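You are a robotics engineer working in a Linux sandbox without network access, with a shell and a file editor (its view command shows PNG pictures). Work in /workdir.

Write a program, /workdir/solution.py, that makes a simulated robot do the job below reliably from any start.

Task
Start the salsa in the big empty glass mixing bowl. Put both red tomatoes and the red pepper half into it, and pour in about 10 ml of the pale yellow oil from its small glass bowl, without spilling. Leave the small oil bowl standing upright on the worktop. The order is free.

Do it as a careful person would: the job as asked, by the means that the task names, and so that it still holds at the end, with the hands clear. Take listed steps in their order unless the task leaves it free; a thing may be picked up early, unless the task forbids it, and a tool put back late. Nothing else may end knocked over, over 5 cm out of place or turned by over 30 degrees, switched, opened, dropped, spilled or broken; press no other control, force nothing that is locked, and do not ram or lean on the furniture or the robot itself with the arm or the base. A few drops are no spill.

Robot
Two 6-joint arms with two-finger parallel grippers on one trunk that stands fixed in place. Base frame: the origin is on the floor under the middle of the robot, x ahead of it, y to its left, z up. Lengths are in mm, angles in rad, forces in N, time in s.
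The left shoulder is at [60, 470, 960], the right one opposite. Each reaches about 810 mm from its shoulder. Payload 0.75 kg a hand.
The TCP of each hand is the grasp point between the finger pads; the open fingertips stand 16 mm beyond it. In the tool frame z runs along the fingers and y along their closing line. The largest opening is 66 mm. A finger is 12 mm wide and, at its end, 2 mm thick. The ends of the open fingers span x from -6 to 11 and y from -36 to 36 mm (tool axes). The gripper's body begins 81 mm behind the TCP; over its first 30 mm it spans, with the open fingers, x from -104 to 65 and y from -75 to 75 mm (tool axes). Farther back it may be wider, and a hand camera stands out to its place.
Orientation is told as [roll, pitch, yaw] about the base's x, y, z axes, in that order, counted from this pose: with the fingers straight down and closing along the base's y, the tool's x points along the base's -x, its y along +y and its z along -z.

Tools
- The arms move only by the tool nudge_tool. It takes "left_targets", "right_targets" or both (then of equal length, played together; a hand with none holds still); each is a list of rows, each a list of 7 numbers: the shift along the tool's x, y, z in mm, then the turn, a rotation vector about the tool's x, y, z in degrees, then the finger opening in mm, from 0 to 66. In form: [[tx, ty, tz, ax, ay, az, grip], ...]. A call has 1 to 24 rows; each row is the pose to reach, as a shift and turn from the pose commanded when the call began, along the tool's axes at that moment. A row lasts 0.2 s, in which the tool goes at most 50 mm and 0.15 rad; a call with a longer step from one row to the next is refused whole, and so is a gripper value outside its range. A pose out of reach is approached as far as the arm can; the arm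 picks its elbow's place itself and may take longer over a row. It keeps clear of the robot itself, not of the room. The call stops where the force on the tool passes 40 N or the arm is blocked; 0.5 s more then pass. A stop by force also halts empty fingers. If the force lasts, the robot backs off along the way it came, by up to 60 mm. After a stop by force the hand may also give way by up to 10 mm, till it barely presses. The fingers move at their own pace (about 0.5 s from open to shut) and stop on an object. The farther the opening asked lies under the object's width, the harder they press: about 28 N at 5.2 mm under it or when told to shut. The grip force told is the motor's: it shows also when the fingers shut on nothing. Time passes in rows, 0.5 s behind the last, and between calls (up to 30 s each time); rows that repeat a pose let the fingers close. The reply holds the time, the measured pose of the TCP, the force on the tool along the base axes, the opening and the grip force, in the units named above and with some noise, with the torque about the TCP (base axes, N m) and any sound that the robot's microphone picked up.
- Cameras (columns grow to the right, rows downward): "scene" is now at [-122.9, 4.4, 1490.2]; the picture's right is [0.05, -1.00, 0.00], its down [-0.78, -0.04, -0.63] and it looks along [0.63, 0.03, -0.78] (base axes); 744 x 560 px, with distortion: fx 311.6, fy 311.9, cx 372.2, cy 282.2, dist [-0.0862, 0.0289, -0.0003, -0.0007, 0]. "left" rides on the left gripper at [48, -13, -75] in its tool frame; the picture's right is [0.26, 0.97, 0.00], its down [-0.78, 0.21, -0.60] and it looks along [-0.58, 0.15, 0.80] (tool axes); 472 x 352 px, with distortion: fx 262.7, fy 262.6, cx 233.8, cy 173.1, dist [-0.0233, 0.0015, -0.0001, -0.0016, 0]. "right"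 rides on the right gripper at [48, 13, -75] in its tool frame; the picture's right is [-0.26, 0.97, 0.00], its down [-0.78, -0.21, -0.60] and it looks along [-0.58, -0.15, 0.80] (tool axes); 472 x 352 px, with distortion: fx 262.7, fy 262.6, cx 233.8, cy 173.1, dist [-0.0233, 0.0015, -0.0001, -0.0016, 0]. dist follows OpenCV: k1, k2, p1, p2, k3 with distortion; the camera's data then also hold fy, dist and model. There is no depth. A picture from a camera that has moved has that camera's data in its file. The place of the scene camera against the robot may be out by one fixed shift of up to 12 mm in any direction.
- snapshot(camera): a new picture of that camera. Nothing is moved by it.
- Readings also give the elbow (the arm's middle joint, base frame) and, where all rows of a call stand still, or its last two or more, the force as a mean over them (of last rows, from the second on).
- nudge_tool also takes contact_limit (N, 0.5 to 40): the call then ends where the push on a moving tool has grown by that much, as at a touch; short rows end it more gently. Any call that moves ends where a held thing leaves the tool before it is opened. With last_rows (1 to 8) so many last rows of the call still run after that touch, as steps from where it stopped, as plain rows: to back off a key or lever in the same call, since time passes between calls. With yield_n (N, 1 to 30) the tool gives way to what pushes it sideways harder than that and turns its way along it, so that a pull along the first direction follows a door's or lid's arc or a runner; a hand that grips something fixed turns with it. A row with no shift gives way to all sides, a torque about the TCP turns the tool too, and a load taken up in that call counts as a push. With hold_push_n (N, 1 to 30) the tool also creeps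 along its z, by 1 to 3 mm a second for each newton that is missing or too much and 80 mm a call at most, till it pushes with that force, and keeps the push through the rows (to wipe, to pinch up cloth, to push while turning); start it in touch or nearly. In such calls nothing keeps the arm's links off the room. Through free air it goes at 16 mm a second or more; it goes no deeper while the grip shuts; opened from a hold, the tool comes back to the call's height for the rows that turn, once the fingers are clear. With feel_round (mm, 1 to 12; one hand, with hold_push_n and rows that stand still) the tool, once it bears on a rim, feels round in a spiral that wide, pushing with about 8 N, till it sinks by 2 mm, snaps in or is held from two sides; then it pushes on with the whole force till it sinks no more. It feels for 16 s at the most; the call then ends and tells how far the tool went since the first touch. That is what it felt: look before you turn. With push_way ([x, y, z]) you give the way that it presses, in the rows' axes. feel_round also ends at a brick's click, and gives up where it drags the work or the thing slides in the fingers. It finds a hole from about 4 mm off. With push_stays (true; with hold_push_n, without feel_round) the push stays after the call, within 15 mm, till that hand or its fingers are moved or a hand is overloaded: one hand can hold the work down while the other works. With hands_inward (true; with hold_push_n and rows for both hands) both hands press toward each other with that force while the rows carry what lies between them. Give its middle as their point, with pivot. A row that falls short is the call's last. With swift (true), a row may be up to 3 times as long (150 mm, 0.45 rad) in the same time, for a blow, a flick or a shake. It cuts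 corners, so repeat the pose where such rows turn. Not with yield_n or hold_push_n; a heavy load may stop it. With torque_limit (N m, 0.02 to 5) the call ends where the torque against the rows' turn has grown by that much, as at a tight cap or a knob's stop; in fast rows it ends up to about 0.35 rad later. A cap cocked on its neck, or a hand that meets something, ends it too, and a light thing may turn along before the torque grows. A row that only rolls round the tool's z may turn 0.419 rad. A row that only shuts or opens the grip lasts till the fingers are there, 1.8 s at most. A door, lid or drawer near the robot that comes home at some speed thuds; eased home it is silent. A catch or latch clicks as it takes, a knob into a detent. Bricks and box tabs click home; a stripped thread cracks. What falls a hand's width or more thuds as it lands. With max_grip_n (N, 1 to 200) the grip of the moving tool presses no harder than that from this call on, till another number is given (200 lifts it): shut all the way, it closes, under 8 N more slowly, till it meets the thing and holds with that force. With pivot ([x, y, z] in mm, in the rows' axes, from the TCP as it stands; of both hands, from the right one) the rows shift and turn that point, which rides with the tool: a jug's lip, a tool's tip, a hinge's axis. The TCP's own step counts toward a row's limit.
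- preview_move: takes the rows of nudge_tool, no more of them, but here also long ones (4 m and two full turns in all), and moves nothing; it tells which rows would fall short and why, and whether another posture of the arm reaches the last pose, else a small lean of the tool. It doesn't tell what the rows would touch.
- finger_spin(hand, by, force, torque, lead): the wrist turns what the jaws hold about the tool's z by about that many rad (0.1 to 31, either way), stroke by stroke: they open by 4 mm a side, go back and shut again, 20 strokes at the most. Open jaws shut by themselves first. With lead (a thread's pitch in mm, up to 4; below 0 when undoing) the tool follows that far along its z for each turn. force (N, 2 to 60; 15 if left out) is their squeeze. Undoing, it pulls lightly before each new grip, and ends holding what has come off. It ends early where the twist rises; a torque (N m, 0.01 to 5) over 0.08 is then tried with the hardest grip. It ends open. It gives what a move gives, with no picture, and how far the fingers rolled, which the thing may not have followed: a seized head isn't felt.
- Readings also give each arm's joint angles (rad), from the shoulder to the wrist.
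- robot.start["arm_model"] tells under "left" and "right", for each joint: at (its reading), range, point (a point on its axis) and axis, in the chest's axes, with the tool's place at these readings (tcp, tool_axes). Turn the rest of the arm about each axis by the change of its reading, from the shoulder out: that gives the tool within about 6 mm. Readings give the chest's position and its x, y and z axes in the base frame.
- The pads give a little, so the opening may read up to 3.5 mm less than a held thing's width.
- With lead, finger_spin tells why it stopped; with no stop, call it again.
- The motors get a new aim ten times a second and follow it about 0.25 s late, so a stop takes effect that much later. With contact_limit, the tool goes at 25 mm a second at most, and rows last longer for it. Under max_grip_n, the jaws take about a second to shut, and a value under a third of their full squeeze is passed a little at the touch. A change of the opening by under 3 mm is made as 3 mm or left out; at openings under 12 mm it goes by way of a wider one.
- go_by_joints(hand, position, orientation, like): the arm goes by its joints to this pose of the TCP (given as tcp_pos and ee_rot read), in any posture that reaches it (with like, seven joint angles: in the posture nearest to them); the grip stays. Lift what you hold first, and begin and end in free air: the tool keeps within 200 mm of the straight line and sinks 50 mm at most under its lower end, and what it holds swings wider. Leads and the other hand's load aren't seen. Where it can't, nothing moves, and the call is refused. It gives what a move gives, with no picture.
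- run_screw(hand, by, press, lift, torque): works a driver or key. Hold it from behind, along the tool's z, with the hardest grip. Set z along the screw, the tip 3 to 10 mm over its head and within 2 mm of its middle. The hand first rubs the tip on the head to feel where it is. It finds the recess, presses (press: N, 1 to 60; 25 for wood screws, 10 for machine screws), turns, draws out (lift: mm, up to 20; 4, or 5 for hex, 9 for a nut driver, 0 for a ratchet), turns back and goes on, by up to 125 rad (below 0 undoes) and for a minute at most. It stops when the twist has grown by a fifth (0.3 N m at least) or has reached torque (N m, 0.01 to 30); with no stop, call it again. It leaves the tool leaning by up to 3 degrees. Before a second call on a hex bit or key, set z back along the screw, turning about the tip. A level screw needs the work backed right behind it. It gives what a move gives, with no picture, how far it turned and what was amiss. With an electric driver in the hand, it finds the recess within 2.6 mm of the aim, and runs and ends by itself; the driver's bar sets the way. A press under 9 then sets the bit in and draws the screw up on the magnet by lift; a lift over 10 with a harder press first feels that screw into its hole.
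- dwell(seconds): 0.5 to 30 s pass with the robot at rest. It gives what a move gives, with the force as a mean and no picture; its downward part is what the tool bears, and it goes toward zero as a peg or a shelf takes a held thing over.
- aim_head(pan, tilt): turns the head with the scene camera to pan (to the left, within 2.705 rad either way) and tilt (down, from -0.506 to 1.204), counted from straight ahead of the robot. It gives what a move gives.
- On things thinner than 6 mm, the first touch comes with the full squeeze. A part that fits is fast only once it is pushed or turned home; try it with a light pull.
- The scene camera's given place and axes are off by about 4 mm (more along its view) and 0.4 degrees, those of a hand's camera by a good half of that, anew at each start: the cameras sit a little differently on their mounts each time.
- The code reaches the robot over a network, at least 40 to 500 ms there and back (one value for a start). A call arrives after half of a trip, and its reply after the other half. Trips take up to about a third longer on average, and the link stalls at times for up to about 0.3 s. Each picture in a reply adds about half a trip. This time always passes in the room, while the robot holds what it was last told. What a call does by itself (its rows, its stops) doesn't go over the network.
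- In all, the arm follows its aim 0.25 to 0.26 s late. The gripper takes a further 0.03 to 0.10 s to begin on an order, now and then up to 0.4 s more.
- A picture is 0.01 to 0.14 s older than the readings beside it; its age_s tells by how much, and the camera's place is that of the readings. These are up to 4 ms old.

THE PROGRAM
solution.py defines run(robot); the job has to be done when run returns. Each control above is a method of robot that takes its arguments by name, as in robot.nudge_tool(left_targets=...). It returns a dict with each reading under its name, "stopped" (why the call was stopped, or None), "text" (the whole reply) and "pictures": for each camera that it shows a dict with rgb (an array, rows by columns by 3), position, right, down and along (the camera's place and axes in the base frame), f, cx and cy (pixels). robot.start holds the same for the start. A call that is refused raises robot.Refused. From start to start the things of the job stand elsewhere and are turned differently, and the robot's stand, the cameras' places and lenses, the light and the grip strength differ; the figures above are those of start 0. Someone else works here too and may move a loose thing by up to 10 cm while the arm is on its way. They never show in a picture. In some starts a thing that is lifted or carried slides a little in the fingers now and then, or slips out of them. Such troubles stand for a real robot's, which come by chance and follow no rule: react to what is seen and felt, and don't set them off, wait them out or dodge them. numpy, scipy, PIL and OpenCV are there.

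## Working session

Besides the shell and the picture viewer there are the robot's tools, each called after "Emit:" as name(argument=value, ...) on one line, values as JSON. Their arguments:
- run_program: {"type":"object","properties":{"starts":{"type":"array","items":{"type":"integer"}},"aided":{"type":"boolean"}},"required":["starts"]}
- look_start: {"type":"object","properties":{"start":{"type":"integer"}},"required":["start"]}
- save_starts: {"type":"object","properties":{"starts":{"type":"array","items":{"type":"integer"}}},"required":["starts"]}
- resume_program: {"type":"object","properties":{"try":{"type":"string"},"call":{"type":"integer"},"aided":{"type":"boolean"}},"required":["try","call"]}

Start 0 reads:
t: 0.0
left_tcp_pos: [300.4, 470.4, 1157.8]
left_ee_rot: [-0.002, 0.007, 0.0]
left_contact_force: [0.6, -0.8, 0.5]
left_wrist_torque: [0.01, 0.05, 0.03]
left_width: 66.0
left_finger_force: 0.1
left_joint angles: [-0.003, -0.335, 0.0, 1.587, 0.002, 1.901, -0.003]
left_elbow: [16.9, 469.8, 1263.1]
right_tcp_pos: [255.4, -139.0, 1204.0]
right_ee_rot: [-0.007, 0.004, 0.0]
right_contact_force: [-0.6, -0.8, -1.0]
right_wrist_torque: [-0.02, 0.02, -0.01]
right_width: 66.0
right_finger_force: 0.0
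right_joint angles: [1.038, 0.281, 0.0, 0.679, 0.0, 2.19, 1.037]
right_elbow: [131.1, -348.9, 1231.9]
chest position: [-0.1, -0.1, 960.0]
chest axes: [[1.0, -0.0002, 0.0], [0.0002, 1.0, 0.0], [0.0, 0.0, 1.0]]
head pan, tilt: [0.052, 0.894]
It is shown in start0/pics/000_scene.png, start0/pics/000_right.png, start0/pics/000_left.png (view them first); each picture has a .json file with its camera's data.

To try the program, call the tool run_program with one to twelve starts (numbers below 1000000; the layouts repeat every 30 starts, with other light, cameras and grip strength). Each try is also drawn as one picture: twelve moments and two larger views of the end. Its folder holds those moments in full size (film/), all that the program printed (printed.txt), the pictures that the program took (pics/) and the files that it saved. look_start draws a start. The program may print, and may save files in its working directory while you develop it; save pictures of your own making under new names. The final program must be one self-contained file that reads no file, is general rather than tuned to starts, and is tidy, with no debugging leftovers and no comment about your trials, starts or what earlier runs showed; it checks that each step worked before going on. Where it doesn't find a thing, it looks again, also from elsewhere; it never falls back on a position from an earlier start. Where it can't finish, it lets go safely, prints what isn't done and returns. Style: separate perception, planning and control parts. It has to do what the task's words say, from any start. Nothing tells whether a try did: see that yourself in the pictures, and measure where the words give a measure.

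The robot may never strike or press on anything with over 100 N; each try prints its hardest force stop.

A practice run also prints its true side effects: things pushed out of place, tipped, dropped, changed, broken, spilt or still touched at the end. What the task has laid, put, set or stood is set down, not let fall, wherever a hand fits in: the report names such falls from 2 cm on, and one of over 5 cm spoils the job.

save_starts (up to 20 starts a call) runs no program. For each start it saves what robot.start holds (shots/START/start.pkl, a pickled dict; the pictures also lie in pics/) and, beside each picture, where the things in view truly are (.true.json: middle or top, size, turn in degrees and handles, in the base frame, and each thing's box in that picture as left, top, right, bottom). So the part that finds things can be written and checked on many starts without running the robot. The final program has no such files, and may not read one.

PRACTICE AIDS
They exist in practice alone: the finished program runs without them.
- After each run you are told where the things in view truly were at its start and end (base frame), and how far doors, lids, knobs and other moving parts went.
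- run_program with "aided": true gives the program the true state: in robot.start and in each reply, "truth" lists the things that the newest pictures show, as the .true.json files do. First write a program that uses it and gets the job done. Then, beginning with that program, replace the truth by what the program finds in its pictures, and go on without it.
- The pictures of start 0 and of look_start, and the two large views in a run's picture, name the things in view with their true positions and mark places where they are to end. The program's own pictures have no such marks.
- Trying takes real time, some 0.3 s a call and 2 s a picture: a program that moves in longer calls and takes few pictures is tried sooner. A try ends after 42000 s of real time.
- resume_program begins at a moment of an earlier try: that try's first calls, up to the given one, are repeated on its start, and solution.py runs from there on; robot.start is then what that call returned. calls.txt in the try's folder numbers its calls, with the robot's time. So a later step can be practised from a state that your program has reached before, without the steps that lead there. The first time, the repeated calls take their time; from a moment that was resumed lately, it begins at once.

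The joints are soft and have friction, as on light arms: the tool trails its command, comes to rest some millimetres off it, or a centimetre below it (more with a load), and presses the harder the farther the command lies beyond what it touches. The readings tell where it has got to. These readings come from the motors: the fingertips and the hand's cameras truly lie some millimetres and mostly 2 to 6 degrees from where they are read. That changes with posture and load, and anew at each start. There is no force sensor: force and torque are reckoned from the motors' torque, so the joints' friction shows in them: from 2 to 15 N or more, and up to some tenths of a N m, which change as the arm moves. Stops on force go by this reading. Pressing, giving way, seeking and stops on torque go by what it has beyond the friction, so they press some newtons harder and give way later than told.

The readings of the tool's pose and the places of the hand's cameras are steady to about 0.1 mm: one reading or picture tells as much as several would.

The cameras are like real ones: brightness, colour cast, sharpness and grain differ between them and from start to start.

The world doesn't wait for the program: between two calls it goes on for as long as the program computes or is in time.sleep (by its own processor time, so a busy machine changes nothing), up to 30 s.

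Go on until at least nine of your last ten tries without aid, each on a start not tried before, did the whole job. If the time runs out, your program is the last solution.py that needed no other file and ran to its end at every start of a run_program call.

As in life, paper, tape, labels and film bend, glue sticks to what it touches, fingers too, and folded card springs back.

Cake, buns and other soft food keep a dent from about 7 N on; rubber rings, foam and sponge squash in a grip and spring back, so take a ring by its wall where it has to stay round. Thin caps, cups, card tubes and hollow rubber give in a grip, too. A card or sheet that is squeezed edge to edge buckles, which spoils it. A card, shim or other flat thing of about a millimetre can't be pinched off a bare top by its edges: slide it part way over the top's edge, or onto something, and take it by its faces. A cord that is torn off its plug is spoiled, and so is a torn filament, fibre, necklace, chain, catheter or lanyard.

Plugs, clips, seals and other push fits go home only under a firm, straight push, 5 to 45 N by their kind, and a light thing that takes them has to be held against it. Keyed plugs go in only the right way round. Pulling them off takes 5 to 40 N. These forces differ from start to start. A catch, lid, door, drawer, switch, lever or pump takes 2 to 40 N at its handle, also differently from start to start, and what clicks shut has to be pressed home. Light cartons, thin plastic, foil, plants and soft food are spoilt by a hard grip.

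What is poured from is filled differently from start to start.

```bash
cd /workdir; ls -laR . | head -50; cat start0/pics/*.json; nproc; free -g; python3 -c "import cv2, scipy, numpy; print(cv2.__version__, scipy.__version__, numpy.__version__)"; pip list 2>/dev/null
```

```text
.:
total 16
drwxr-xr-x  4 agent agent 4096 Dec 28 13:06 .
drwxr-xr-x 22 root  root  4096 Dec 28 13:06 ..
drwxr-xr-x  2 agent agent 4096 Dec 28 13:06 pics
drwxr-xr-x  3 agent agent 4096 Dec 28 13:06 start0

./pics:
total 8
drwxr-xr-x 2 agent agent 4096 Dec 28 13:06 .
drwxr-xr-x 4 agent agent 4096 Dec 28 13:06 ..

./start0:
total 12
drwxr-xr-x 3 agent agent 4096 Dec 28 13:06 .
drwxr-xr-x 4 agent agent 4096 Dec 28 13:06 ..
drwxr-xr-x 2 agent agent 4096 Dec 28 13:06 pics

./start0/pics:
total 1136
drwxr-xr-x 2 agent agent   4096 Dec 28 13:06 .
drwxr-xr-x 3 agent agent   4096 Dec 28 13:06 ..
-rw-r--r-- 1 agent agent    273 Jan  1  1970 000_left.json
-rw-r--r-- 1 agent agent 298028 Jan  1  1970 000_left.png
-rw-r--r-- 1 agent agent    278 Jan  1  1970 000_right.json
-rw-r--r-- 1 agent agent 280527 Jan  1  1970 000_right.png
-rw-r--r-- 1 agent agent    274 Jan  1  1970 000_scene.json
-rw-r--r-- 1 agent agent 559763 Jan  1  1970 000_scene.png
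{"position": [252.9, 458.6, 1233.1], "right": [-0.256, 0.9666, 0.0004], "down": [0.7805, 0.2065, 0.59], "along": [0.5702, 0.1514, -0.8074], "f": 262.7, "cx": 233.8, "cy": 173.1, "fy": 262.6, "dist": [-0.0233, 0.0015, -0.0001, -0.0016, 0], "model": "radial", "age_s": 0.115}{"position": [207.9, -126.5, 1279.9], "right": [0.2562, 0.9666, -0.0084], "down": [0.7777, -0.201, 0.5957], "along": [0.5742, -0.1591, -0.8032], "f": 262.7, "cx": 233.8, "cy": 173.1, "fy": 262.6, "dist": [-0.0233, 0.0015, -0.0001, -0.0016, 0], "model": "radial", "age_s": 0.135}{"position": [-122.9, 4.4, 1490.2], "right": [0.0523, -0.9986, 0.0], "down": [-0.7779, -0.0408, -0.6271], "along": [0.6262, 0.0328, -0.779], "f": 311.6, "cx": 372.2, "cy": 282.2, "fy": 311.9, "dist": [-0.0862, 0.0289, -0.0003, -0.0007, 0], "model": "radial", "age_s": 0.128}2
               total        used        free      shared  buff/cache   available
Mem:               3           0           3           0           0           3
Swap:              0           0           0
4.12.0 1.16.1 2.3.5
```

View /workdir/start0/pics/000_scene.png

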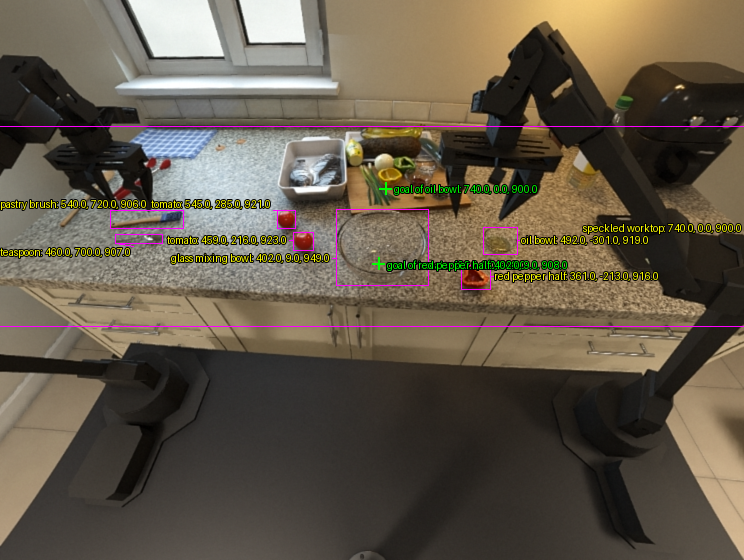

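View /workdir/start0/pics/000_right.png

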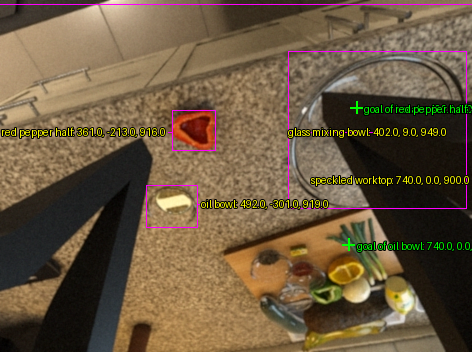

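View /workdir/start0/pics/000_left.png

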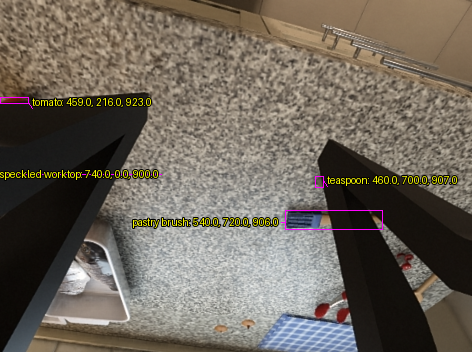

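Emit:
save_starts(starts=[0,1,2,3,4,5,6,7,8,9,10,11,12,13,14,15,16,17,18,19])

```text
shots/0: start.pkl, pics/000_scene.true.json, pics/000_right.true.json, pics/000_left.true.json
shots/1: start.pkl, pics/000_scene.true.json, pics/000_right.true.json, pics/000_left.true.json
shots/2: start.pkl, pics/000_scene.true.json, pics/000_right.true.json, pics/000_left.true.json
shots/3: start.pkl, pics/000_scene.true.json, pics/000_right.true.json, pics/000_left.true.json
shots/4: start.pkl, pics/000_scene.true.json, pics/000_right.true.json, pics/000_left.true.json
shots/5: start.pkl, pics/000_scene.true.json, pics/000_right.true.json, pics/000_left.true.json
shots/6: start.pkl, pics/000_scene.true.json, pics/000_right.true.json, pics/000_left.true.json
shots/7: start.pkl, pics/000_scene.true.json, pics/000_right.true.json, pics/000_left.true.json
shots/8: start.pkl, pics/000_scene.true.json, pics/000_right.true.json, pics/000_left.true.json
shots/9: start.pkl, pics/000_scene.true.json, pics/000_right.true.json, pics/000_left.true.json
shots/10: start.pkl, pics/000_scene.true.json, pics/000_right.true.json, pics/000_left.true.json
shots/11: start.pkl, pics/000_scene.true.json, pics/000_right.true.json, pics/000_left.true.json
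shots/12: start.pkl, pics/000_scene.true.json, pics/000_right.true.json, pics/000_left.true.json
shots/13: start.pkl, pics/000_scene.true.json, pics/000_right.true.json, pics/000_left.true.json
shots/14: start.pkl, pics/000_scene.true.json, pics/000_right.true.json, pics/000_left.true.json
shots/15: start.pkl, pics/000_scene.true.json, pics/000_right.true.json, pics/000_left.true.json
shots/16: start.pkl, pics/000_scene.true.json, pics/000_right.true.json, pics/000_left.true.json
shots/17: start.pkl, pics/000_scene.true.json, pics/000_right.true.json, pics/000_left.true.json
shots/18: start.pkl, pics/000_scene.true.json, pics/000_right.true.json, pics/000_left.true.json
shots/19: start.pkl, pics/000_scene.true.json, pics/000_right.true.json, pics/000_left.true.json
```

```bash
cd /workdir; ls -R shots/0; cat shots/0/pics/*.true.json; python3 -c "
import pickle, numpy as np
d=pickle.load(open('shots/0/start.pkl','rb'))
def show(d,ind=0):
    for k,v in d.items():
        if isinstance(v,dict):
            print(' '*ind,k); show(v,ind+2)
        elif isinstance(v,np.ndarray): print(' '*ind,k,v.shape,v.dtype, v if v.size<20 else '')
        else: print(' '*ind,k,repr(v))
show(d)
"
```

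```text
shots/0:
pics
start.pkl

shots/0/pics:
000_left.json
000_left.png
000_left.true.json
000_right.json
000_right.png
000_right.true.json
000_scene.json
000_scene.png
000_scene.true.json
{"time_s": 0.0, "things": [{"name": "tomato", "centre": [459.0, 216.0, 923.0], "corners": [[481.0, 203.0, 923.0], [473.0, 236.0, 925.0], [441.0, 233.0, 923.0], [442.0, 197.0, 921.0]], "top_z": 944.0, "box": [0, 97, 28, 103]}, {"name": "glass mixing bowl", "centre": [402.0, 9.0, 949.0], "size": [210.0, 210.0, 99.0], "yaw": -164.0, "tilt": 0, "foot_top_z": [900.0, 999.0]}, {"name": "tomato", "centre": [545.0, 285.0, 921.0], "corners": [[567.0, 273.0, 920.0], [557.0, 306.0, 922.0], [523.0, 297.0, 920.0], [534.0, 262.0, 921.0]], "top_z": 944.0}, {"name": "red pepper half", "centre": [361.0, -213.0, 916.0], "size": [66.0, 63.0, 31.0], "yaw": -127.0, "tilt": 0, "foot_top_z": [900.0, 931.0]}, {"name": "oil bowl", "centre": [492.0, -301.0, 919.0], "size": [87.0, 87.0, 38.0], "yaw": -16.0, "tilt": 0, "foot_top_z": [900.0, 938.0]}, {"name": "speckled worktop", "top": [740.0, 0.0, 900.0], "size": [2120.0, 840.0], "yaw": -90.0, "box": [-11, -8, 476, 354]}, {"name": "teaspoon", "centre": [460.0, 700.0, 907.0], "size": [140.0, 29.0, 14.0], "yaw": -82.0, "tilt": 0, "foot_top_z": [900.0, 914.0], "handles": [[457.0, 719.0, 907.0]], "box": [315, 176, 323, 187]}, {"name": "pastry brush", "centre": [540.0, 720.0, 906.0], "size": [206.0, 36.0, 11.0], "yaw": -75.0, "tilt": 0, "foot_top_z": [900.0, 911.0], "handles": [[530.0, 757.0, 905.0]], "box": [285, 210, 382, 229]}]}{"time_s": 0.0, "things": [{"name": "tomato", "centre": [459.0, 216.0, 923.0], "corners": [[481.0, 203.0, 923.0], [473.0, 236.0, 925.0], [441.0, 233.0, 923.0], [442.0, 197.0, 921.0]], "top_z": 944.0}, {"name": "glass mixing bowl", "centre":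 [402.0, 9.0, 949.0], "size": [210.0, 210.0, 99.0], "yaw": -164.0, "tilt": 0, "foot_top_z": [900.0, 999.0], "box": [288, 51, 466, 208]}, {"name": "tomato", "centre": [545.0, 285.0, 921.0], "corners": [[567.0, 273.0, 920.0], [557.0, 306.0, 922.0], [523.0, 297.0, 920.0], [534.0, 262.0, 921.0]], "top_z": 944.0}, {"name": "red pepper half", "centre": [361.0, -213.0, 916.0], "size": [66.0, 63.0, 31.0], "yaw": -127.0, "tilt": 0, "foot_top_z": [900.0, 931.0], "box": [172, 110, 215, 150]}, {"name": "oil bowl", "centre": [492.0, -301.0, 919.0], "size": [87.0, 87.0, 38.0], "yaw": -16.0, "tilt": 0, "foot_top_z": [900.0, 938.0], "box": [146, 185, 197, 227]}, {"name": "speckled worktop", "top": [740.0, 0.0, 900.0], "size": [2120.0, 840.0], "yaw": -90.0, "box": [-11, 4, 476, 354]}, {"name": "teaspoon", "centre": [460.0, 700.0, 907.0], "size": [140.0, 29.0, 14.0], "yaw": -82.0, "tilt": 0, "foot_top_z": [900.0, 914.0], "handles": [[457.0, 719.0, 907.0]]}, {"name": "pastry brush", "centre": [540.0, 720.0, 906.0], "size": [206.0, 36.0, 11.0], "yaw": -75.0, "tilt": 0, "foot_top_z": [900.0, 911.0], "handles": [[530.0, 757.0, 905.0]]}]}{"time_s": 0.0, "things": [{"name": "tomato", "centre": [459.0, 216.0, 923.0], "corners": [[481.0, 203.0, 923.0], [473.0, 236.0, 925.0], [441.0, 233.0, 923.0], [442.0, 197.0, 921.0]], "top_z": 944.0, "box": [293, 232, 313, 250]}, {"name": "glass mixing bowl", "centre": [402.0, 9.0, 949.0], "size": [210.0, 210.0, 99.0], "yaw": -164.0, "tilt": 0, "foot_top_z": [900.0, 999.0], "box": [336, 209, 428, 285]}, {"name": "tomato", "centre": [545.0, 285.0, 921.0], "corners": [[567.0, 273.0, 920.0], [557.0, 306.0, 922.0], [523.0, 297.0, 920.0], [534.0, 262.0, 921.0]], "top_z": 944.0, "box": [277, 210, 295, 228]}, {"name": "red pepper half", "centre": [361.0, -213.0, 916.0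], "size": [66.0, 63.0, 31.0], "yaw": -127.0, "tilt": 0, "foot_top_z": [900.0, 931.0], "box": [461, 265, 490, 289]}, {"name": "oil bowl", "centre": [492.0, -301.0, 919.0], "size": [87.0, 87.0, 38.0], "yaw": -16.0, "tilt": 0, "foot_top_z": [900.0, 938.0], "box": [483, 227, 517, 254]}, {"name": "speckled worktop", "top": [740.0, 0.0, 900.0], "size": [2120.0, 840.0], "yaw": -90.0, "box": [-5, 126, 747, 326]}, {"name": "teaspoon", "centre": [460.0, 700.0, 907.0], "size": [140.0, 29.0, 14.0], "yaw": -82.0, "tilt": 0, "foot_top_z": [900.0, 914.0], "handles": [[457.0, 719.0, 907.0]], "box": [115, 234, 162, 243]}, {"name": "pastry brush", "centre": [540.0, 720.0, 906.0], "size": [206.0, 36.0, 11.0], "yaw": -75.0, "tilt": 0, "foot_top_z": [900.0, 911.0], "handles": [[530.0, 757.0, 905.0]], "box": [110, 210, 183, 228]}]} stopped None
 text 't: 0.0\nleft_tcp_pos: [300.4, 470.4, 1157.8]\nleft_ee_rot: [-0.002, 0.007, 0.0]\nleft_contact_force: [0.6, -0.8, 0.5]\nleft_wrist_torque: [0.01, 0.05, 0.03]\nleft_width: 66.0\nleft_finger_force: 0.1\nleft_joint angles: [-0.003, -0.335, 0.0, 1.587, 0.002, 1.901, -0.003]\nleft_elbow: [16.9, 469.8, 1263.1]\nright_tcp_pos: [255.4, -139.0, 1204.0]\nright_ee_rot: [-0.007, 0.004, 0.0]\nright_contact_force: [-0.6, -0.8, -1.0]\nright_wrist_torque: [-0.02, 0.02, -0.01]\nright_width: 66.0\nright_finger_force: 0.0\nright_joint angles: [1.038, 0.281, 0.0, 0.679, 0.0, 2.19, 1.037]\nright_elbow: [131.1, -348.9, 1231.9]\nchest position: [-0.1, -0.1, 960.0]\nchest axes: [[1.0, -0.0002, 0.0], [0.0002, 1.0, 0.0], [0.0, 0.0, 1.0]]\nhead pan, tilt: [0.052, 0.894]'
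 t 0.0
 left_tcp_pos [300.4, 470.4, 1157.8]
 left_ee_rot [-0.002, 0.007, 0.0]
 left_contact_force [0.6, -0.8, 0.5]
 left_wrist_torque [0.01, 0.05, 0.03]
 left_width 66.0
 left_finger_force 0.1
 left_joint angles [-0.003, -0.335, 0.0, 1.587, 0.002, 1.901, -0.003]
 left_elbow [16.9, 469.8, 1263.1]
 right_tcp_pos [255.4, -139.0, 1204.0]
 right_ee_rot [-0.007, 0.004, 0.0]
 right_contact_force [-0.6, -0.8, -1.0]
 right_wrist_torque [-0.02, 0.02, -0.01]
 right_width 66.0
 right_finger_force 0.0
 right_joint angles [1.038, 0.281, 0.0, 0.679, 0.0, 2.19, 1.037]
 right_elbow [131.1, -348.9, 1231.9]
 chest position [-0.1, -0.1, 960.0]
 chest axes [[1.0, -0.0002, 0.0], [0.0002, 1.0, 0.0], [0.0, 0.0, 1.0]]
 head pan, tilt [0.052, 0.894]
 pictures
   scene
     position (3,) float64 [-122.9    4.4 1490.2]
     right (3,) float64 [ 0.0523 -0.9986  0.    ]
     down (3,) float64 [-0.7779 -0.0408 -0.6271]
     along (3,) float64 [ 0.6262  0.0328 -0.779 ]
     f 311.6
     cx 372.2
     cy 282.2
     fy 311.9
     dist (5,) float64 [-0.0862  0.0289 -0.0003 -0.0007  0.    ]
     model 'radial'
     age_s 0.128
     rgb (560, 744, 3) uint8 
   right
     position (3,) float64 [ 207.9 -126.5 1279.9]
     right (3,) float64 [ 0.2562  0.9666 -0.0084]
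     down (3,) float64 [ 0.7777 -0.201   0.5957]
     along (3,) float64 [ 0.5742 -0.1591 -0.8032]
     f 262.7
     cx 233.8
     cy 173.1
     fy 262.6
     dist (5,) float64 [-0.0233  0.0015 -0.0001 -0.0016  0.    ]
     model 'radial'
     age_s 0.135
     rgb (352, 472, 3) uint8 
   left
     position (3,) float64 [ 252.9  458.6 1233.1]
     right (3,) float64 [-2.560e-01  9.666e-01  4.000e-04]
     down (3,) float64 [0.7805 0.2065 0.59  ]
     along (3,) float64 [ 0.5702  0.1514 -0.8074]
     f 262.7
     cx 233.8
     cy 173.1
     fy 262.6
     dist (5,) float64 [-0.0233  0.0015 -0.0001 -0.0016  0.    ]
     model 'radial'
     age_s 0.115
     rgb (352, 472, 3) uint8 
 arm_model
   left
     at [-0.00279, -0.33598, 0.0, 1.58616, 0.00157, 1.90014, -0.00279]
     range [[-3.05433, 3.05433], [-1.81514, 1.22173], [0.0, 0.0], [0.03491, 3.10669], [-3.05433, 3.05433], [-1.8326, 2.19911], [-3.05433, 3.05433]]
     point [[60.0, 470.0, -48.0], [60.0, 470.0, 0.0], [60.0, 470.0, 0.0], [17.3, 469.9, 302.9], [207.1, 470.4, 365.9], [302.0, 470.7, 397.4], [301.1, 470.5, 292.7]]
     axis [[0.0, 0.0, -1.0], [-0.0028, 1.0, 0.0], [0.0, 0.0, 0.0], [-0.0028, 1.0, 0.0], [-0.949, -0.0027, -0.3152], [-0.0024, 1.0, -0.0014], [0.0086, 0.0015, 1.0]]
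     slides [False, False, False, False, False, False, False]
     tcp [300.4, 470.4, 197.7]
     tool_axes [[-1.0, -0.0003, 0.0078], [-0.0003, 1.0, -0.0014], [-0.0078, -0.0015, -1.0]]
   right
     at [1.0383, 0.28135, 0.0, 0.67806, -0.0007, 2.19074, 1.03707]
     range [[-3.05433, 3.05433], [-1.81514, 1.22173], [0.0, 0.0], [0.03491, 3.10669], [-3.05433, 3.05433], [-1.8326, 2.19911], [-3.05433, 3.05433]]
     point [[60.0, -470.0, -48.1], [60.0, -470.0, 0.0], [60.0, -470.0, 0.0], [131.3, -348.9, 271.7], [214.5, -207.8, 386.5], [256.0, -137.3, 443.8], [255.6, -138.1, 339.1]]
     axis [[0.0, 0.0, 1.0], [-0.8616, 0.5076, 0.0], [0.0, 0.0, 0.0], [-0.8616, 0.5076, 0.0], [0.4157, 0.7055, 0.5739], [-0.8614, 0.508, -0.0005], [-0.0039, -0.0077, -1.0]]
     slides [False, False, False, False, False, False, False]
     tcp [255.3, -138.8, 244.1]
     tool_axes [[-1.0, 0.0, 0.0031], [0.0, 1.0, -0.0077], [-0.0031, -0.0077, -1.0]]
```

Emit:
save_starts(starts=[20,21,22,23,24,25,26,27,28,29])

```text
shots/20: start.pkl, pics/000_scene.true.json, pics/000_right.true.json, pics/000_left.true.json
shots/21: start.pkl, pics/000_scene.true.json, pics/000_right.true.json, pics/000_left.true.json
shots/22: start.pkl, pics/000_scene.true.json, pics/000_right.true.json, pics/000_left.true.json
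shots/23: start.pkl, pics/000_scene.true.json, pics/000_right.true.json, pics/000_left.true.json
shots/24: start.pkl, pics/000_scene.true.json, pics/000_right.true.json, pics/000_left.true.json
shots/25: start.pkl, pics/000_scene.true.json, pics/000_right.true.json, pics/000_left.true.json
shots/26: start.pkl, pics/000_scene.true.json, pics/000_right.true.json, pics/000_left.true.json
shots/27: start.pkl, pics/000_scene.true.json, pics/000_right.true.json, pics/000_left.true.json
shots/28: start.pkl, pics/000_scene.true.json, pics/000_right.true.json, pics/000_left.true.json
shots/29: start.pkl, pics/000_scene.true.json, pics/000_right.true.json, pics/000_left.true.json
```

```bash
cd /workdir; cat > lay.py <<'E'
import json,pickle,sys,glob,os
for s in sorted(int(x) for x in os.listdir('shots')):
    d=pickle.load(open(f'shots/{s}/start.pkl','rb'))
    T=json.load(open(f'shots/{s}/pics/000_scene.true.json'))['things']
    print(s,'L',d['left_tcp_pos'],d['left_ee_rot'],'R',d['right_tcp_pos'],d['right_ee_rot'],d['head pan, tilt'], d['pictures']['scene']['position'], d['pictures']['scene']['f'], d['pictures']['left']['f'])
    for t in T:
        print('    ',t['name'],t.get('centre',t.get('top')),t.get('size'),t.get('yaw'),t.get('top_z'))
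E
python3 lay.py
```

```text
0 L [300.4, 470.4, 1157.8] [-0.002, 0.007, 0.0] R [255.4, -139.0, 1204.0] [-0.007, 0.004, 0.0] [0.052, 0.894] [-122.9    4.4 1490.2] 311.6 262.7
     tomato [459.0, 216.0, 923.0] None None 944.0
     glass mixing bowl [402.0, 9.0, 949.0] [210.0, 210.0, 99.0] -164.0 None
     tomato [545.0, 285.0, 921.0] None None 944.0
     red pepper half [361.0, -213.0, 916.0] [66.0, 63.0, 31.0] -127.0 None
     oil bowl [492.0, -301.0, 919.0] [87.0, 87.0, 38.0] -16.0 None
     speckled worktop [740.0, 0.0, 900.0] [2120.0, 840.0] -90.0 None
     teaspoon [460.0, 700.0, 907.0] [140.0, 29.0, 14.0] -82.0 None
     pastry brush [540.0, 720.0, 906.0] [206.0, 36.0, 11.0] -75.0 None
1 L [300.2, 469.9, 1158.1] [-0.002, 0.007, 0.003] R [300.3, -470.2, 1158.4] [-0.002, 0.007, 0.0] [-0.012, 0.843] [-1.1970e+02 -1.0000e+00  1.4946e+03] 339.0 262.7
     tomato [349.0, 133.0, 923.0] None None 944.0
     glass mixing bowl [377.0, -61.0, 949.0] [210.0, 210.0, 99.0] 1.0 None
     tomato [446.0, 254.0, 921.0] None None 944.0
     red pepper half [274.0, -291.0, 916.0] [66.0, 63.0, 31.0] -90.0 None
     oil bowl [431.0, -250.0, 919.0] [87.0, 87.0, 38.0] 101.0 None
     speckled worktop [690.0, -50.0, 900.0] [2120.0, 840.0] -90.0 None
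     teaspoon [410.0, 650.0, 907.0] [140.0, 29.0, 14.0] -82.0 None
     pastry brush [490.0, 670.0, 906.0] [206.0, 36.0, 11.0] -75.0 None
     kitchen scale [490.0, -770.0, 909.0] [170.0, 220.0, 18.0] -86.0 None
     kitchen scale tare button [408.0, -831.0, 919.0] None None None
2 L [300.3, 470.0, 1158.0] [0.0, 0.007, 0.0] R [249.7, -148.4, 1205.4] [-0.009, 0.005, -0.002] [-0.281, 0.962] [-130.5  -22.1 1484.6] 345.0 262.7
     tomato [324.0, 172.0, 923.0] None None 944.0
     glass mixing bowl [372.0, -21.0, 949.0] [210.0, 210.0, 99.0] -5.0 None
     tomato [476.0, 234.0, 921.0] None None 944.0
     red pepper half [299.0, -269.0, 916.0] [66.0, 63.0, 31.0] 173.0 None
     oil bowl [421.0, -372.0, 919.0] [87.0, 87.0, 38.0] -110.0 None
     speckled worktop [690.0, -50.0, 900.0] [2120.0, 840.0] -90.0 None
     teaspoon [410.0, 650.0, 907.0] [140.0, 29.0, 14.0] -82.0 None
     pastry brush [490.0, 670.0, 906.0] [206.0, 36.0, 11.0] -75.0 None
3 L [300.5, 470.4, 1158.3] [-0.002, 0.005, -0.002] R [300.4, -470.5, 1158.5] [-0.003, 0.007, -0.002] [0.089, 0.675] [-111.2    8.5 1509.9] 396.3 262.7
     tomato [614.0, 163.0, 923.0] None None 944.0
     glass mixing bowl [576.0, -34.0, 949.0] [210.0, 210.0, 99.0] 177.0 None
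     tomato [714.0, 257.0, 921.0] None None 944.0
     red pepper half [527.0, -253.0, 916.0] [66.0, 63.0, 31.0] -63.0 None
     oil bowl [652.0, -276.0, 919.0] [87.0, 87.0, 38.0] 51.0 None
     speckled worktop [890.0, 50.0, 900.0] [2120.0, 840.0] -90.0 None
4 L [300.4, 470.8, 1158.5] [-0.002, 0.005, -0.002] R [300.2, -470.0, 1158.2] [-0.002, 0.009, 0.003] [0.058, 0.726] [-113.3    5.4 1505.2] 408.6 262.7
     tomato [392.0, 236.0, 923.0] None None 944.0
     glass mixing bowl [480.0, 0.0, 949.0] [210.0, 210.0, 99.0] -90.0 None
     tomato [542.0, 262.0, 921.0] None None 944.0
     red pepper half [420.0, -161.0, 916.0] [66.0, 63.0, 31.0] -75.0 None
     oil bowl [476.0, -303.0, 919.0] [87.0, 87.0, 38.0] 56.0 None
     speckled worktop [740.0, 0.0, 900.0] [2120.0, 840.0] -90.0 None
     teaspoon [460.0, 700.0, 907.0] [140.0, 29.0, 14.0] -82.0 None
     pastry brush [540.0, 720.0, 906.0] [206.0, 36.0, 11.0] -75.0 None
     kitchen scale [540.0, -720.0, 909.0] [170.0, 220.0, 18.0] -86.0 None
5 L [300.2, 470.0, 1157.9] [-0.002, 0.009, -0.003] R [300.4, -470.1, 1158.2] [-0.002, 0.007, -0.002] [-0.166, 0.801] [-118.4  -14.7 1498.3] 305.3 262.7
     tomato [475.0, 325.0, 923.0] None None 944.0
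     glass mixing bowl [418.0, 0.0, 949.0] [210.0, 210.0, 99.0] -152.0 None
     tomato [525.0, 227.0, 921.0] None None 944.0
     red pepper half [440.0, -326.0, 916.0] [66.0, 63.0, 31.0] 50.0 None
     oil bowl [486.0, -213.0, 919.0] [87.0, 87.0, 38.0] -71.0 None
     speckled worktop [740.0, 0.0, 900.0] [2120.0, 840.0] -90.0 None
     teaspoon [460.0, 700.0, 907.0] [140.0, 29.0, 14.0] -82.0 None
     pastry brush [540.0, 720.0, 906.0] [206.0, 36.0, 11.0] -75.0 None
     kitchen scale tare button [458.0, -781.0, 919.0] None None None
     kitchen scale [540.0, -720.0, 909.0] [170.0, 220.0, 18.0] -86.0 None
6 L [300.3, 470.2, 1158.0] [-0.002, 0.007, -0.002] R [302.7, -185.9, 1205.6] [-0.007, 0.005, 0.0] [-0.265, 0.925] [-127.8  -21.5 1487.6] 301.8 262.7
     tomato [297.0, 207.0, 923.0] None None 944.0
     glass mixing bowl [430.0, -100.0, 949.0] [210.0, 210.0, 99.0] -90.0 None
     tomato [499.0, 140.0, 921.0] None None 944.0
     red pepper half [283.0, -405.0, 916.0] [66.0, 63.0, 31.0] -172.0 None
     oil bowl [397.0, -274.0, 919.0] [87.0, 87.0, 38.0] 21.0 None
     speckled worktop [690.0, -100.0, 900.0] [2120.0, 840.0] -90.0 None
     teaspoon [410.0, 600.0, 907.0] [140.0, 29.0, 14.0] -82.0 None
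     pastry brush [490.0, 620.0, 906.0] [206.0, 36.0, 11.0] -75.0 None
     stock cube [629.0, -194.0, 923.0] [33.0, 24.0, 11.0] -90.0 None
     pepper bowl [637.0, -258.0, 937.0] [87.0, 87.0, 38.0] -90.0 None
7 L [285.1, 210.9, 1205.4] [0.007, 0.007, -0.002] R [300.5, -469.6, 1158.2] [0.0, 0.007, -0.002] [-0.148, 0.675] [-111.8  -14.3 1510. ] 365.5 262.7
     tomato [452.0, 299.0, 923.0] None None 944.0
     glass mixing bowl [392.0, 88.0, 949.0] [210.0, 210.0, 99.0] -84.0 None
     tomato [522.0, 306.0, 921.0] None None 944.0
     red pepper half [426.0, -119.0, 916.0] [66.0, 63.0, 31.0] 173.0 None
     oil bowl [377.0, -296.0, 919.0] [87.0, 87.0, 38.0] 84.0 None
     speckled worktop [690.0, 0.0, 900.0] [2120.0, 840.0] -90.0 None
     kitchen scale [490.0, -720.0, 909.0] [170.0, 220.0, 18.0] -86.0 None
     kitchen scale tare button [408.0, -781.0, 919.0] None None None
8 L [299.9, 469.7, 1158.0] [0.002, 0.007, 0.0] R [300.4, -470.4, 1158.3] [-0.002, 0.007, 0.002] [0.012, 0.757] [-1.1480e+02  1.1000e+00  1.5023e+03] 369.2 262.7
     tomato [399.0, 215.0, 923.0] None None 944.0
     glass mixing bowl [407.0, 55.0, 949.0] [210.0, 210.0, 99.0] 90.0 None
     tomato [461.0, 306.0, 921.0] None None 944.0
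     red pepper half [418.0, -155.0, 916.0] [66.0, 63.0, 31.0] -61.0 None
     oil bowl [413.0, -314.0, 919.0] [87.0, 87.0, 38.0] 74.0 None
     speckled worktop [690.0, 0.0, 900.0] [2120.0, 840.0] -90.0 None
     teaspoon [410.0, 700.0, 907.0] [140.0, 29.0, 14.0] -82.0 None
     pastry brush [490.0, 720.0, 906.0] [206.0, 36.0, 11.0] -75.0 None
     kitchen scale [490.0, -720.0, 909.0] [170.0, 220.0, 18.0] -86.0 None
     kitchen scale tare button [408.0, -781.0, 919.0] None None None
9 L [299.9, 469.9, 1158.2] [-0.002, 0.007, -0.002] R [300.7, -470.2, 1158.2] [-0.002, 0.007, 0.004] [-0.173, 0.775] [-117.1  -15.6 1500.7] 393.1 262.7
     tomato [494.0, 138.0, 923.0] None None 944.0
     glass mixing bowl [477.0, -29.0, 949.0] [210.0, 210.0, 99.0] -165.0 None
     tomato [520.0, 217.0, 921.0] None None 944.0
     red pepper half [464.0, -214.0, 916.0] [66.0, 63.0, 31.0] -160.0 None
     oil bowl [577.0, -301.0, 919.0] [87.0, 87.0, 38.0] -80.0 None
     speckled worktop [790.0, -50.0, 900.0] [2120.0, 840.0] -90.0 None
     teaspoon [510.0, 650.0, 907.0] [140.0, 29.0, 14.0] -82.0 None
     pastry brush [590.0, 670.0, 906.0] [206.0, 36.0, 11.0] -75.0 None
10 L [300.4, 470.2, 1158.1] [0.002, 0.006, 0.002] R [300.7, -470.4, 1158.2] [-0.002, 0.007, -0.003] [0.021, 0.841] [-119.6    1.8 1494.8] 345.4 262.7
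     tomato [421.0, 200.0, 923.0] None None 944.0
     glass mixing bowl [460.0, -30.0, 949.0] [210.0, 210.0, 99.0] 5.0 None
     tomato [544.0, 203.0, 921.0] None None 944.0
     red pepper half [415.0, -296.0, 916.0] [66.0, 63.0, 31.0] 7.0 None
     oil bowl [520.0, -236.0, 919.0] [87.0, 87.0, 38.0] -91.0 None
     speckled worktop [740.0, -50.0, 900.0] [2120.0, 840.0] -90.0 None
     teaspoon [460.0, 650.0, 907.0] [140.0, 29.0, 14.0] -82.0 None
     pastry brush [540.0, 670.0, 906.0] [206.0, 36.0, 11.0] -75.0 None
11 L [300.3, 469.6, 1158.0] [0.002, 0.009, 0.002] R [300.4, -470.2, 1158.2] [-0.004, 0.007, 0.002] [0.079, 0.737] [-114.     7.3 1504.3] 329.8 262.7
     tomato [427.0, 276.0, 923.0] None None 944.0
     glass mixing bowl [370.0, -8.0, 949.0] [210.0, 210.0, 99.0] -69.0 None
     tomato [458.0, 185.0, 921.0] None None 944.0
     red pepper half [311.0, -309.0, 916.0] [66.0, 63.0, 31.0] -66.0 None
     oil bowl [469.0, -217.0, 919.0] [87.0, 87.0, 38.0] -158.0 None
     speckled worktop [690.0, 0.0, 900.0] [2120.0, 840.0] -90.0 None
     teaspoon [410.0, 700.0, 907.0] [140.0, 29.0, 14.0] -82.0 None
     pastry brush [490.0, 720.0, 906.0] [206.0, 36.0, 11.0] -75.0 None
     kitchen scale [490.0, -720.0, 909.0] [170.0, 220.0, 18.0] -86.0 None
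     kitchen scale tare button [408.0, -781.0, 919.0] None None None
12 L [300.5, 470.4, 1157.9] [0.0, 0.009, 0.0] R [300.6, -470.9, 1158.4] [-0.002, 0.007, -0.003] [-0.131, 0.86] [-121.5  -11.3 1493. ] 412.9 262.7
     tomato [370.0, 192.0, 923.0] None None 944.0
     glass mixing bowl [368.0, -11.0, 949.0] [210.0, 210.0, 99.0] -180.0 None
     tomato [497.0, 160.0, 921.0] None None 944.0
     red pepper half [320.0, -302.0, 916.0] [66.0, 63.0, 31.0] 161.0 None
     oil bowl [474.0, -184.0, 919.0] [87.0, 87.0, 38.0] -96.0 None
     speckled worktop [690.0, -50.0, 900.0] [2120.0, 840.0] -90.0 None
     teaspoon [410.0, 650.0, 907.0] [140.0, 29.0, 14.0] -82.0 None
     pastry brush [490.0, 670.0, 906.0] [206.0, 36.0, 11.0] -75.0 None
     kitchen scale [490.0, -770.0, 909.0] [170.0, 220.0, 18.0] -86.0 None
     kitchen scale tare button [408.0, -831.0, 919.0] None None None
13 L [300.3, 470.4, 1158.4] [0.0, 0.007, -0.002] R [264.7, -235.5, 1205.9] [-0.007, 0.005, -0.002] [-0.22, 0.677] [-113.2  -20.9 1509.8] 377.5 262.7
     tomato [314.0, 58.0, 923.0] None None 944.0
     glass mixing bowl [430.0, -100.0, 949.0] [210.0, 210.0, 99.0] -90.0 None
     tomato [487.0, 58.0, 921.0] None None 944.0
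     red pepper half [352.0, -326.0, 916.0] [66.0, 63.0, 31.0] 78.0 None
     oil bowl [462.0, -347.0, 919.0] [87.0, 87.0, 38.0] 151.0 None
     speckled worktop [690.0, -100.0, 900.0] [2120.0, 840.0] -90.0 None
     teaspoon [410.0, 600.0, 907.0] [140.0, 29.0, 14.0] -82.0 None
     pastry brush [490.0, 620.0, 906.0] [206.0, 36.0, 11.0] -75.0 None
14 L [300.5, 469.9, 1158.3] [0.002, 0.007, 0.002] R [250.1, -147.6, 1204.9] [-0.008, 0.005, -0.002] [-0.01, 0.916] [-1.2430e+02 -9.0000e-01  1.4882e+03] 331.3 262.7
     tomato [425.0, 197.0, 923.0] None None 944.0
     glass mixing bowl [422.0, 2.0, 949.0] [210.0, 210.0, 99.0] 120.0 None
     tomato [541.0, 265.0, 921.0] None None 944.0
     red pepper half [433.0, -373.0, 916.0] [66.0, 63.0, 31.0] 85.0 None
     oil bowl [406.0, -238.0, 919.0] [87.0, 87.0, 38.0] -124.0 None
     speckled worktop [740.0, -50.0, 900.0] [2120.0, 840.0] -90.0 None
     teaspoon [460.0, 650.0, 907.0] [140.0, 29.0, 14.0] -82.0 None
     pastry brush [540.0, 670.0, 906.0] [206.0, 36.0, 11.0] -75.0 None
15 L [300.4, 470.5, 1157.9] [0.0, 0.009, 0.0] R [293.2, -199.0, 1205.2] [-0.009, 0.007, 0.0] [-0.091, 0.745] [-114.6   -8.4 1503.3] 302.2 262.7
     tomato [443.0, 127.0, 923.0] None None 944.0
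     glass mixing bowl [414.0, -88.0, 949.0] [210.0, 210.0, 99.0] -159.0 None
     tomato [543.0, 137.0, 921.0] None None 944.0
     red pepper half [419.0, -389.0, 916.0] [66.0, 63.0, 31.0] 93.0 None
     oil bowl [532.0, -426.0, 919.0] [87.0, 87.0, 38.0] -70.0 None
     speckled worktop [740.0, -100.0, 900.0] [2120.0, 840.0] -90.0 None
     teaspoon [460.0, 600.0, 907.0] [140.0, 29.0, 14.0] -82.0 None
     pastry brush [540.0, 620.0, 906.0] [206.0, 36.0, 11.0] -75.0 None
16 L [300.2, 470.3, 1158.6] [0.0, 0.005, 0.0] R [293.1, -199.3, 1205.2] [-0.009, 0.005, 0.0] [-0.284, 0.951] [-129.9  -22.5 1485.5] 311.7 262.7
     tomato [507.0, 205.0, 923.0] None None 944.0
     glass mixing bowl [435.0, -115.0, 949.0] [210.0, 210.0, 99.0] 10.0 None
     tomato [474.0, 48.0, 921.0] None None 944.0
     red pepper half [506.0, -295.0, 916.0] [66.0, 63.0, 31.0] -148.0 None
     oil bowl [447.0, -420.0, 919.0] [87.0, 87.0, 38.0] 20.0 None
     speckled worktop [740.0, -100.0, 900.0] [2120.0, 840.0] -90.0 None
     teaspoon [460.0, 600.0, 907.0] [140.0, 29.0, 14.0] -82.0 None
     pastry brush [540.0, 620.0, 906.0] [206.0, 36.0, 11.0] -75.0 None
17 L [300.7, 469.9, 1157.6] [0.002, 0.009, 0.0] R [292.3, -200.2, 1205.3] [-0.007, 0.007, 0.002] [-0.119, 0.864] [-121.5  -10.2 1492.8] 401.3 262.7
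     tomato [473.0, 218.0, 923.0] None None 944.0
     glass mixing bowl [430.0, -50.0, 949.0] [210.0, 210.0, 99.0] -90.0 None
     tomato [401.0, 137.0, 921.0] None None 944.0
     red pepper half [374.0, -326.0, 916.0] [66.0, 63.0, 31.0] -14.0 None
     oil bowl [466.0, -220.0, 919.0] [87.0, 87.0, 38.0] 85.0 None
     speckled worktop [690.0, -50.0, 900.0] [2120.0, 840.0] -90.0 None
     teaspoon [410.0, 650.0, 907.0] [140.0, 29.0, 14.0] -82.0 None
     pastry brush [490.0, 670.0, 906.0] [206.0, 36.0, 11.0] -75.0 None
     pepper bowl [637.0, -208.0, 937.0] [87.0, 87.0, 38.0] -90.0 None
     stock cube [629.0, -145.0, 923.0] [33.0, 24.0, 11.0] -90.0 None
18 L [300.5, 470.2, 1158.4] [-0.002, 0.005, 0.0] R [301.0, -469.8, 1158.4] [0.002, 0.005, -0.002] [-0.166, 0.888] [-123.7  -14.  1490.6] 375.1 262.7
     tomato [317.0, 238.0, 923.0] None None 944.0
     glass mixing bowl [410.0, 13.0, 949.0] [210.0, 210.0, 99.0] 1.0 None
     tomato [482.0, 209.0, 921.0] None None 944.0
     red pepper half [340.0, -271.0, 916.0] [66.0, 63.0, 31.0] -110.0 None
     oil bowl [493.0, -316.0, 919.0] [87.0, 87.0, 38.0] -50.0 None
     speckled worktop [740.0, 0.0, 900.0] [2120.0, 840.0] -90.0 None
     teaspoon [460.0, 700.0, 907.0] [140.0, 29.0, 14.0] -82.0 None
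     kitchen scale tare button [458.0, -781.0, 919.0] None None None
     pastry brush [540.0, 720.0, 906.0] [206.0, 36.0, 11.0] -75.0 None
     kitchen scale [540.0, -720.0, 909.0] [170.0, 220.0, 18.0] -86.0 None
19 L [300.6, 469.9, 1158.2] [-0.002, 0.005, 0.003] R [300.5, -470.0, 1157.8] [-0.001, 0.009, 0.004] [0.056, 0.574] [-106.9    5.5 1519.9] 308.6 262.7
     tomato [487.0, 254.0, 923.0] None None 944.0
     glass mixing bowl [453.0, 12.0, 949.0] [210.0, 210.0, 99.0] 170.0 None
     tomato [548.0, 184.0, 921.0] None None 944.0
     red pepper half [465.0, -177.0, 916.0] [66.0, 63.0, 31.0] 10.0 None
     oil bowl [500.0, -317.0, 919.0] [87.0, 87.0, 38.0] 148.0 None
     speckled worktop [740.0, 0.0, 900.0] [2120.0, 840.0] -90.0 None
     teaspoon [460.0, 700.0, 907.0] [140.0, 29.0, 14.0] -82.0 None
     pastry brush [540.0, 720.0, 906.0] [206.0, 36.0, 11.0] -75.0 None
     kitchen scale tare button [458.0, -781.0, 919.0] None None None
     kitchen scale [540.0, -720.0, 909.0] [170.0, 220.0, 18.0] -86.0 None
20 L [300.0, 469.9, 1157.5] [0.0, 0.011, 0.003] R [300.4, -470.5, 1158.4] [-0.002, 0.005, 0.002] [0.005, 0.592] [-1.0740e+02  5.0000e-01  1.5182e+03] 302.4 262.7
     tomato [589.0, 298.0, 923.0] None None 944.0
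     glass mixing bowl [526.0, -58.0, 949.0] [210.0, 210.0, 99.0] 60.0 None
     tomato [515.0, 214.0, 921.0] None None 944.0
     red pepper half [489.0, -313.0, 916.0] [66.0, 63.0, 31.0] 81.0 None
     oil bowl [600.0, -308.0, 919.0] [87.0, 87.0, 38.0] -47.0 None
     speckled worktop [840.0, 0.0, 900.0] [2120.0, 840.0] -90.0 None
     teaspoon [560.0, 700.0, 907.0] [140.0, 29.0, 14.0] -82.0 None
21 L [300.7, 469.8, 1157.8] [0.002, 0.009, 0.002] R [281.4, -215.8, 1205.8] [-0.007, 0.005, 0.0] [-0.042, 0.92] [-124.6   -3.3 1488.1] 401.9 262.7
     tomato [391.0, 223.0, 923.0] None None 944.0
     glass mixing bowl [402.0, -84.0, 949.0] [210.0, 210.0, 99.0] -90.0 None
     tomato [475.0, 291.0, 921.0] None None 944.0
     red pepper half [299.0, -340.0, 916.0] [66.0, 63.0, 31.0] 38.0 None
     oil bowl [429.0, -375.0, 919.0] [87.0, 87.0, 38.0] 94.0 None
     speckled worktop [690.0, -50.0, 900.0] [2120.0, 840.0] -90.0 None
     teaspoon [410.0, 650.0, 907.0] [140.0, 29.0, 14.0] -82.0 None
     pastry brush [490.0, 670.0, 906.0] [206.0, 36.0, 11.0] -75.0 None
     pepper bowl [637.0, -208.0, 937.0] [87.0, 87.0, 38.0] -90.0 None
22 L [300.7, 470.2, 1158.1] [0.0, 0.007, 0.0] R [286.8, -207.5, 1206.4] [-0.007, 0.005, 0.002] [-0.382, 0.831] [-125.3  -32.8 1495.7] 338.1 262.7
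     tomato [407.0, 131.0, 923.0] None None 944.0
     glass mixing bowl [470.0, -126.0, 949.0] [210.0, 210.0, 99.0] 168.0 None
     tomato [527.0, 128.0, 921.0] None None 944.0
     red pepper half [382.0, -322.0, 916.0] [66.0, 63.0, 31.0] -29.0 None
     oil bowl [559.0, -322.0, 919.0] [87.0, 87.0, 38.0] 122.0 None
     speckled worktop [790.0, -150.0, 900.0] [2120.0, 840.0] -90.0 None
     teaspoon [510.0, 550.0, 907.0] [140.0, 29.0, 14.0] -82.0 None
     pastry brush [590.0, 570.0, 906.0] [206.0, 36.0, 11.0] -75.0 None
23 L [300.4, 470.5, 1158.3] [0.0, 0.007, 0.0] R [300.4, -469.9, 1158.4] [0.0, 0.007, 0.002] [-0.182, 0.817] [-119.5  -16.  1496.8] 349.3 262.7
     tomato [510.0, 280.0, 923.0] None None 944.0
     glass mixing bowl [455.0, -35.0, 949.0] [210.0, 210.0, 99.0] 85.0 None
     tomato [496.0, 133.0, 921.0] None None 944.0
     red pepper half [411.0, -297.0, 916.0] [66.0, 63.0, 31.0] 79.0 None
     oil bowl [553.0, -266.0, 919.0] [87.0, 87.0, 38.0] -176.0 None
     speckled worktop [790.0, -50.0, 900.0] [2120.0, 840.0] -90.0 None
     teaspoon [510.0, 650.0, 907.0] [140.0, 29.0, 14.0] -82.0 None
     pastry brush [590.0, 670.0, 906.0] [206.0, 36.0, 11.0] -75.0 None
24 L [300.4, 470.0, 1158.4] [0.002, 0.007, -0.002] R [250.5, -146.6, 1204.9] [-0.01, 0.005, 0.0] [0.115, 0.838] [-119.9   10.  1495. ] 305.7 262.7
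     tomato [342.0, 261.0, 923.0] None None 944.0
     glass mixing bowl [423.0, -19.0, 949.0] [210.0, 210.0, 99.0] 87.0 None
     tomato [545.0, 191.0, 921.0] None None 944.0
     red pepper half [366.0, -269.0, 916.0] [66.0, 63.0, 31.0] 35.0 None
     oil bowl [501.0, -309.0, 919.0] [87.0, 87.0, 38.0] 90.0 None
     speckled worktop [740.0, -50.0, 900.0] [2120.0, 840.0] -90.0 None
     teaspoon [460.0, 650.0, 907.0] [140.0, 29.0, 14.0] -82.0 None
     pastry brush [540.0, 670.0, 906.0] [206.0, 36.0, 11.0] -75.0 None
25 L [300.1, 469.8, 1158.6] [0.002, 0.005, 0.002] R [300.1, -470.1, 1157.9] [0.002, 0.007, -0.003] [-0.03, 0.684] [-111.2   -2.8 1509.2] 393.0 262.7
     tomato [491.0, 203.0, 923.0] None None 944.0
     glass mixing bowl [511.0, -16.0, 949.0] [210.0, 210.0, 99.0] 24.0 None
     tomato [649.0, 317.0, 921.0] None None 944.0
     red pepper half [455.0, -247.0, 916.0] [66.0, 63.0, 31.0] -139.0 None
     oil bowl [593.0, -230.0, 919.0] [87.0, 87.0, 38.0] -25.0 None
     speckled worktop [840.0, 0.0, 900.0] [2120.0, 840.0] -90.0 None
     teaspoon [560.0, 700.0, 907.0] [140.0, 29.0, 14.0] -82.0 None
26 L [300.5, 469.7, 1158.7] [0.002, 0.005, 0.002] R [308.3, -175.2, 1203.9] [-0.007, 0.005, 0.0] [-0.134, 0.665] [-111.2  -13.  1511. ] 373.0 262.7
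     tomato [452.0, 254.0, 923.0] None None 944.0
     glass mixing bowl [494.0, -7.0, 949.0] [210.0, 210.0, 99.0] 102.0 None
     tomato [552.0, 197.0, 921.0] None None 944.0
     red pepper half [451.0, -300.0, 916.0] [66.0, 63.0, 31.0] -23.0 None
     oil bowl [614.0, -215.0, 919.0] [87.0, 87.0, 38.0] 103.0 None
     speckled worktop [840.0, 0.0, 900.0] [2120.0, 840.0] -90.0 None
     teaspoon [560.0, 700.0, 907.0] [140.0, 29.0, 14.0] -82.0 None
27 L [300.6, 470.4, 1157.5] [-0.002, 0.007, -0.002] R [300.4, -470.1, 1158.5] [0.002, 0.005, -0.004] [-0.021, 0.721] [-113.    -2.  1505.6] 318.2 262.7
     tomato [470.0, 243.0, 923.0] None None 944.0
     glass mixing bowl [413.0, -58.0, 949.0] [210.0, 210.0, 99.0] -80.0 None
     tomato [547.0, 240.0, 921.0] None None 944.0
     red pepper half [347.0, -274.0, 916.0] [66.0, 63.0, 31.0] 126.0 None
     oil bowl [481.0, -354.0, 919.0] [87.0, 87.0, 38.0] -114.0 None
     speckled worktop [740.0, -50.0, 900.0] [2120.0, 840.0] -90.0 None
     teaspoon [460.0, 650.0, 907.0] [140.0, 29.0, 14.0] -82.0 None
     pastry brush [540.0, 670.0, 906.0] [206.0, 36.0, 11.0] -75.0 None
28 L [300.5, 469.8, 1157.8] [0.002, 0.009, 0.002] R [304.0, -183.3, 1205.2] [-0.007, 0.005, 0.0] [-0.044, 0.951] [-126.8   -3.5 1485.5] 305.0 262.7
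     tomato [382.0, 246.0, 923.0] None None 944.0
     glass mixing bowl [412.0, -38.0, 949.0] [210.0, 210.0, 99.0] 28.0 None
     tomato [477.0, 215.0, 921.0] None None 944.0
     red pepper half [339.0, -320.0, 916.0] [66.0, 63.0, 31.0] -88.0 None
     oil bowl [481.0, -351.0, 919.0] [87.0, 87.0, 38.0] 61.0 None
     speckled worktop [740.0, -50.0, 900.0] [2120.0, 840.0] -90.0 None
     teaspoon [460.0, 650.0, 907.0] [140.0, 29.0, 14.0] -82.0 None
     pastry brush [540.0, 670.0, 906.0] [206.0, 36.0, 11.0] -75.0 None
29 L [300.0, 469.7, 1158.2] [0.002, 0.007, 0.002] R [300.1, -469.7, 1158.4] [0.001, 0.005, 0.0] [-0.098, 0.995] [-130.1   -7.5 1482. ] 308.3 262.7
     tomato [346.0, 271.0, 923.0] None None 944.0
     glass mixing bowl [332.0, 60.0, 949.0] [210.0, 210.0, 99.0] -178.0 None
     tomato [470.0, 217.0, 921.0] None None 944.0
     red pepper half [346.0, -219.0, 916.0] [66.0, 63.0, 31.0] -93.0 None
     oil bowl [454.0, -116.0, 919.0] [87.0, 87.0, 38.0] 81.0 None
     speckled worktop [690.0, 50.0, 900.0] [2120.0, 840.0] -90.0 None
     kitchen scale tare button [408.0, -731.0, 919.0] None None None
     kitchen scale [490.0, -670.0, 909.0] [170.0, 220.0, 18.0] -86.0 None
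     teaspoon [410.0, 750.0, 907.0] [140.0, 29.0, 14.0] -82.0 None
     pastry brush [490.0, 770.0, 906.0] [206.0, 36.0, 11.0] -75.0 None
```

```bash
cd /workdir; mkdir -p v; cat > mont.py <<'E'
import sys,pickle,numpy as np,cv2
def load(s): return pickle.load(open(f'shots/{s}/start.pkl','rb'))
ims=[]
for s in [0,3,6,12]:
    im=load(s)['pictures']['scene']['rgb'][:,:,::-1].copy()
    cv2.putText(im,str(s),(10,30),0,1,(0,255,0),2)
    ims.append(im)
cv2.imwrite('v/m.png',np.vstack([np.hstack(ims[:2]),np.hstack(ims[2:])]))
im=load(12)['pictures']['scene']['rgb'][:,:,::-1]
cv2.imwrite('v/z.png',cv2.resize(im[100:400,200:650],None,fx=3,fy=3,interpolation=cv2.INTER_CUBIC))
E
python3 mont.py
```

```text
(no output)
```

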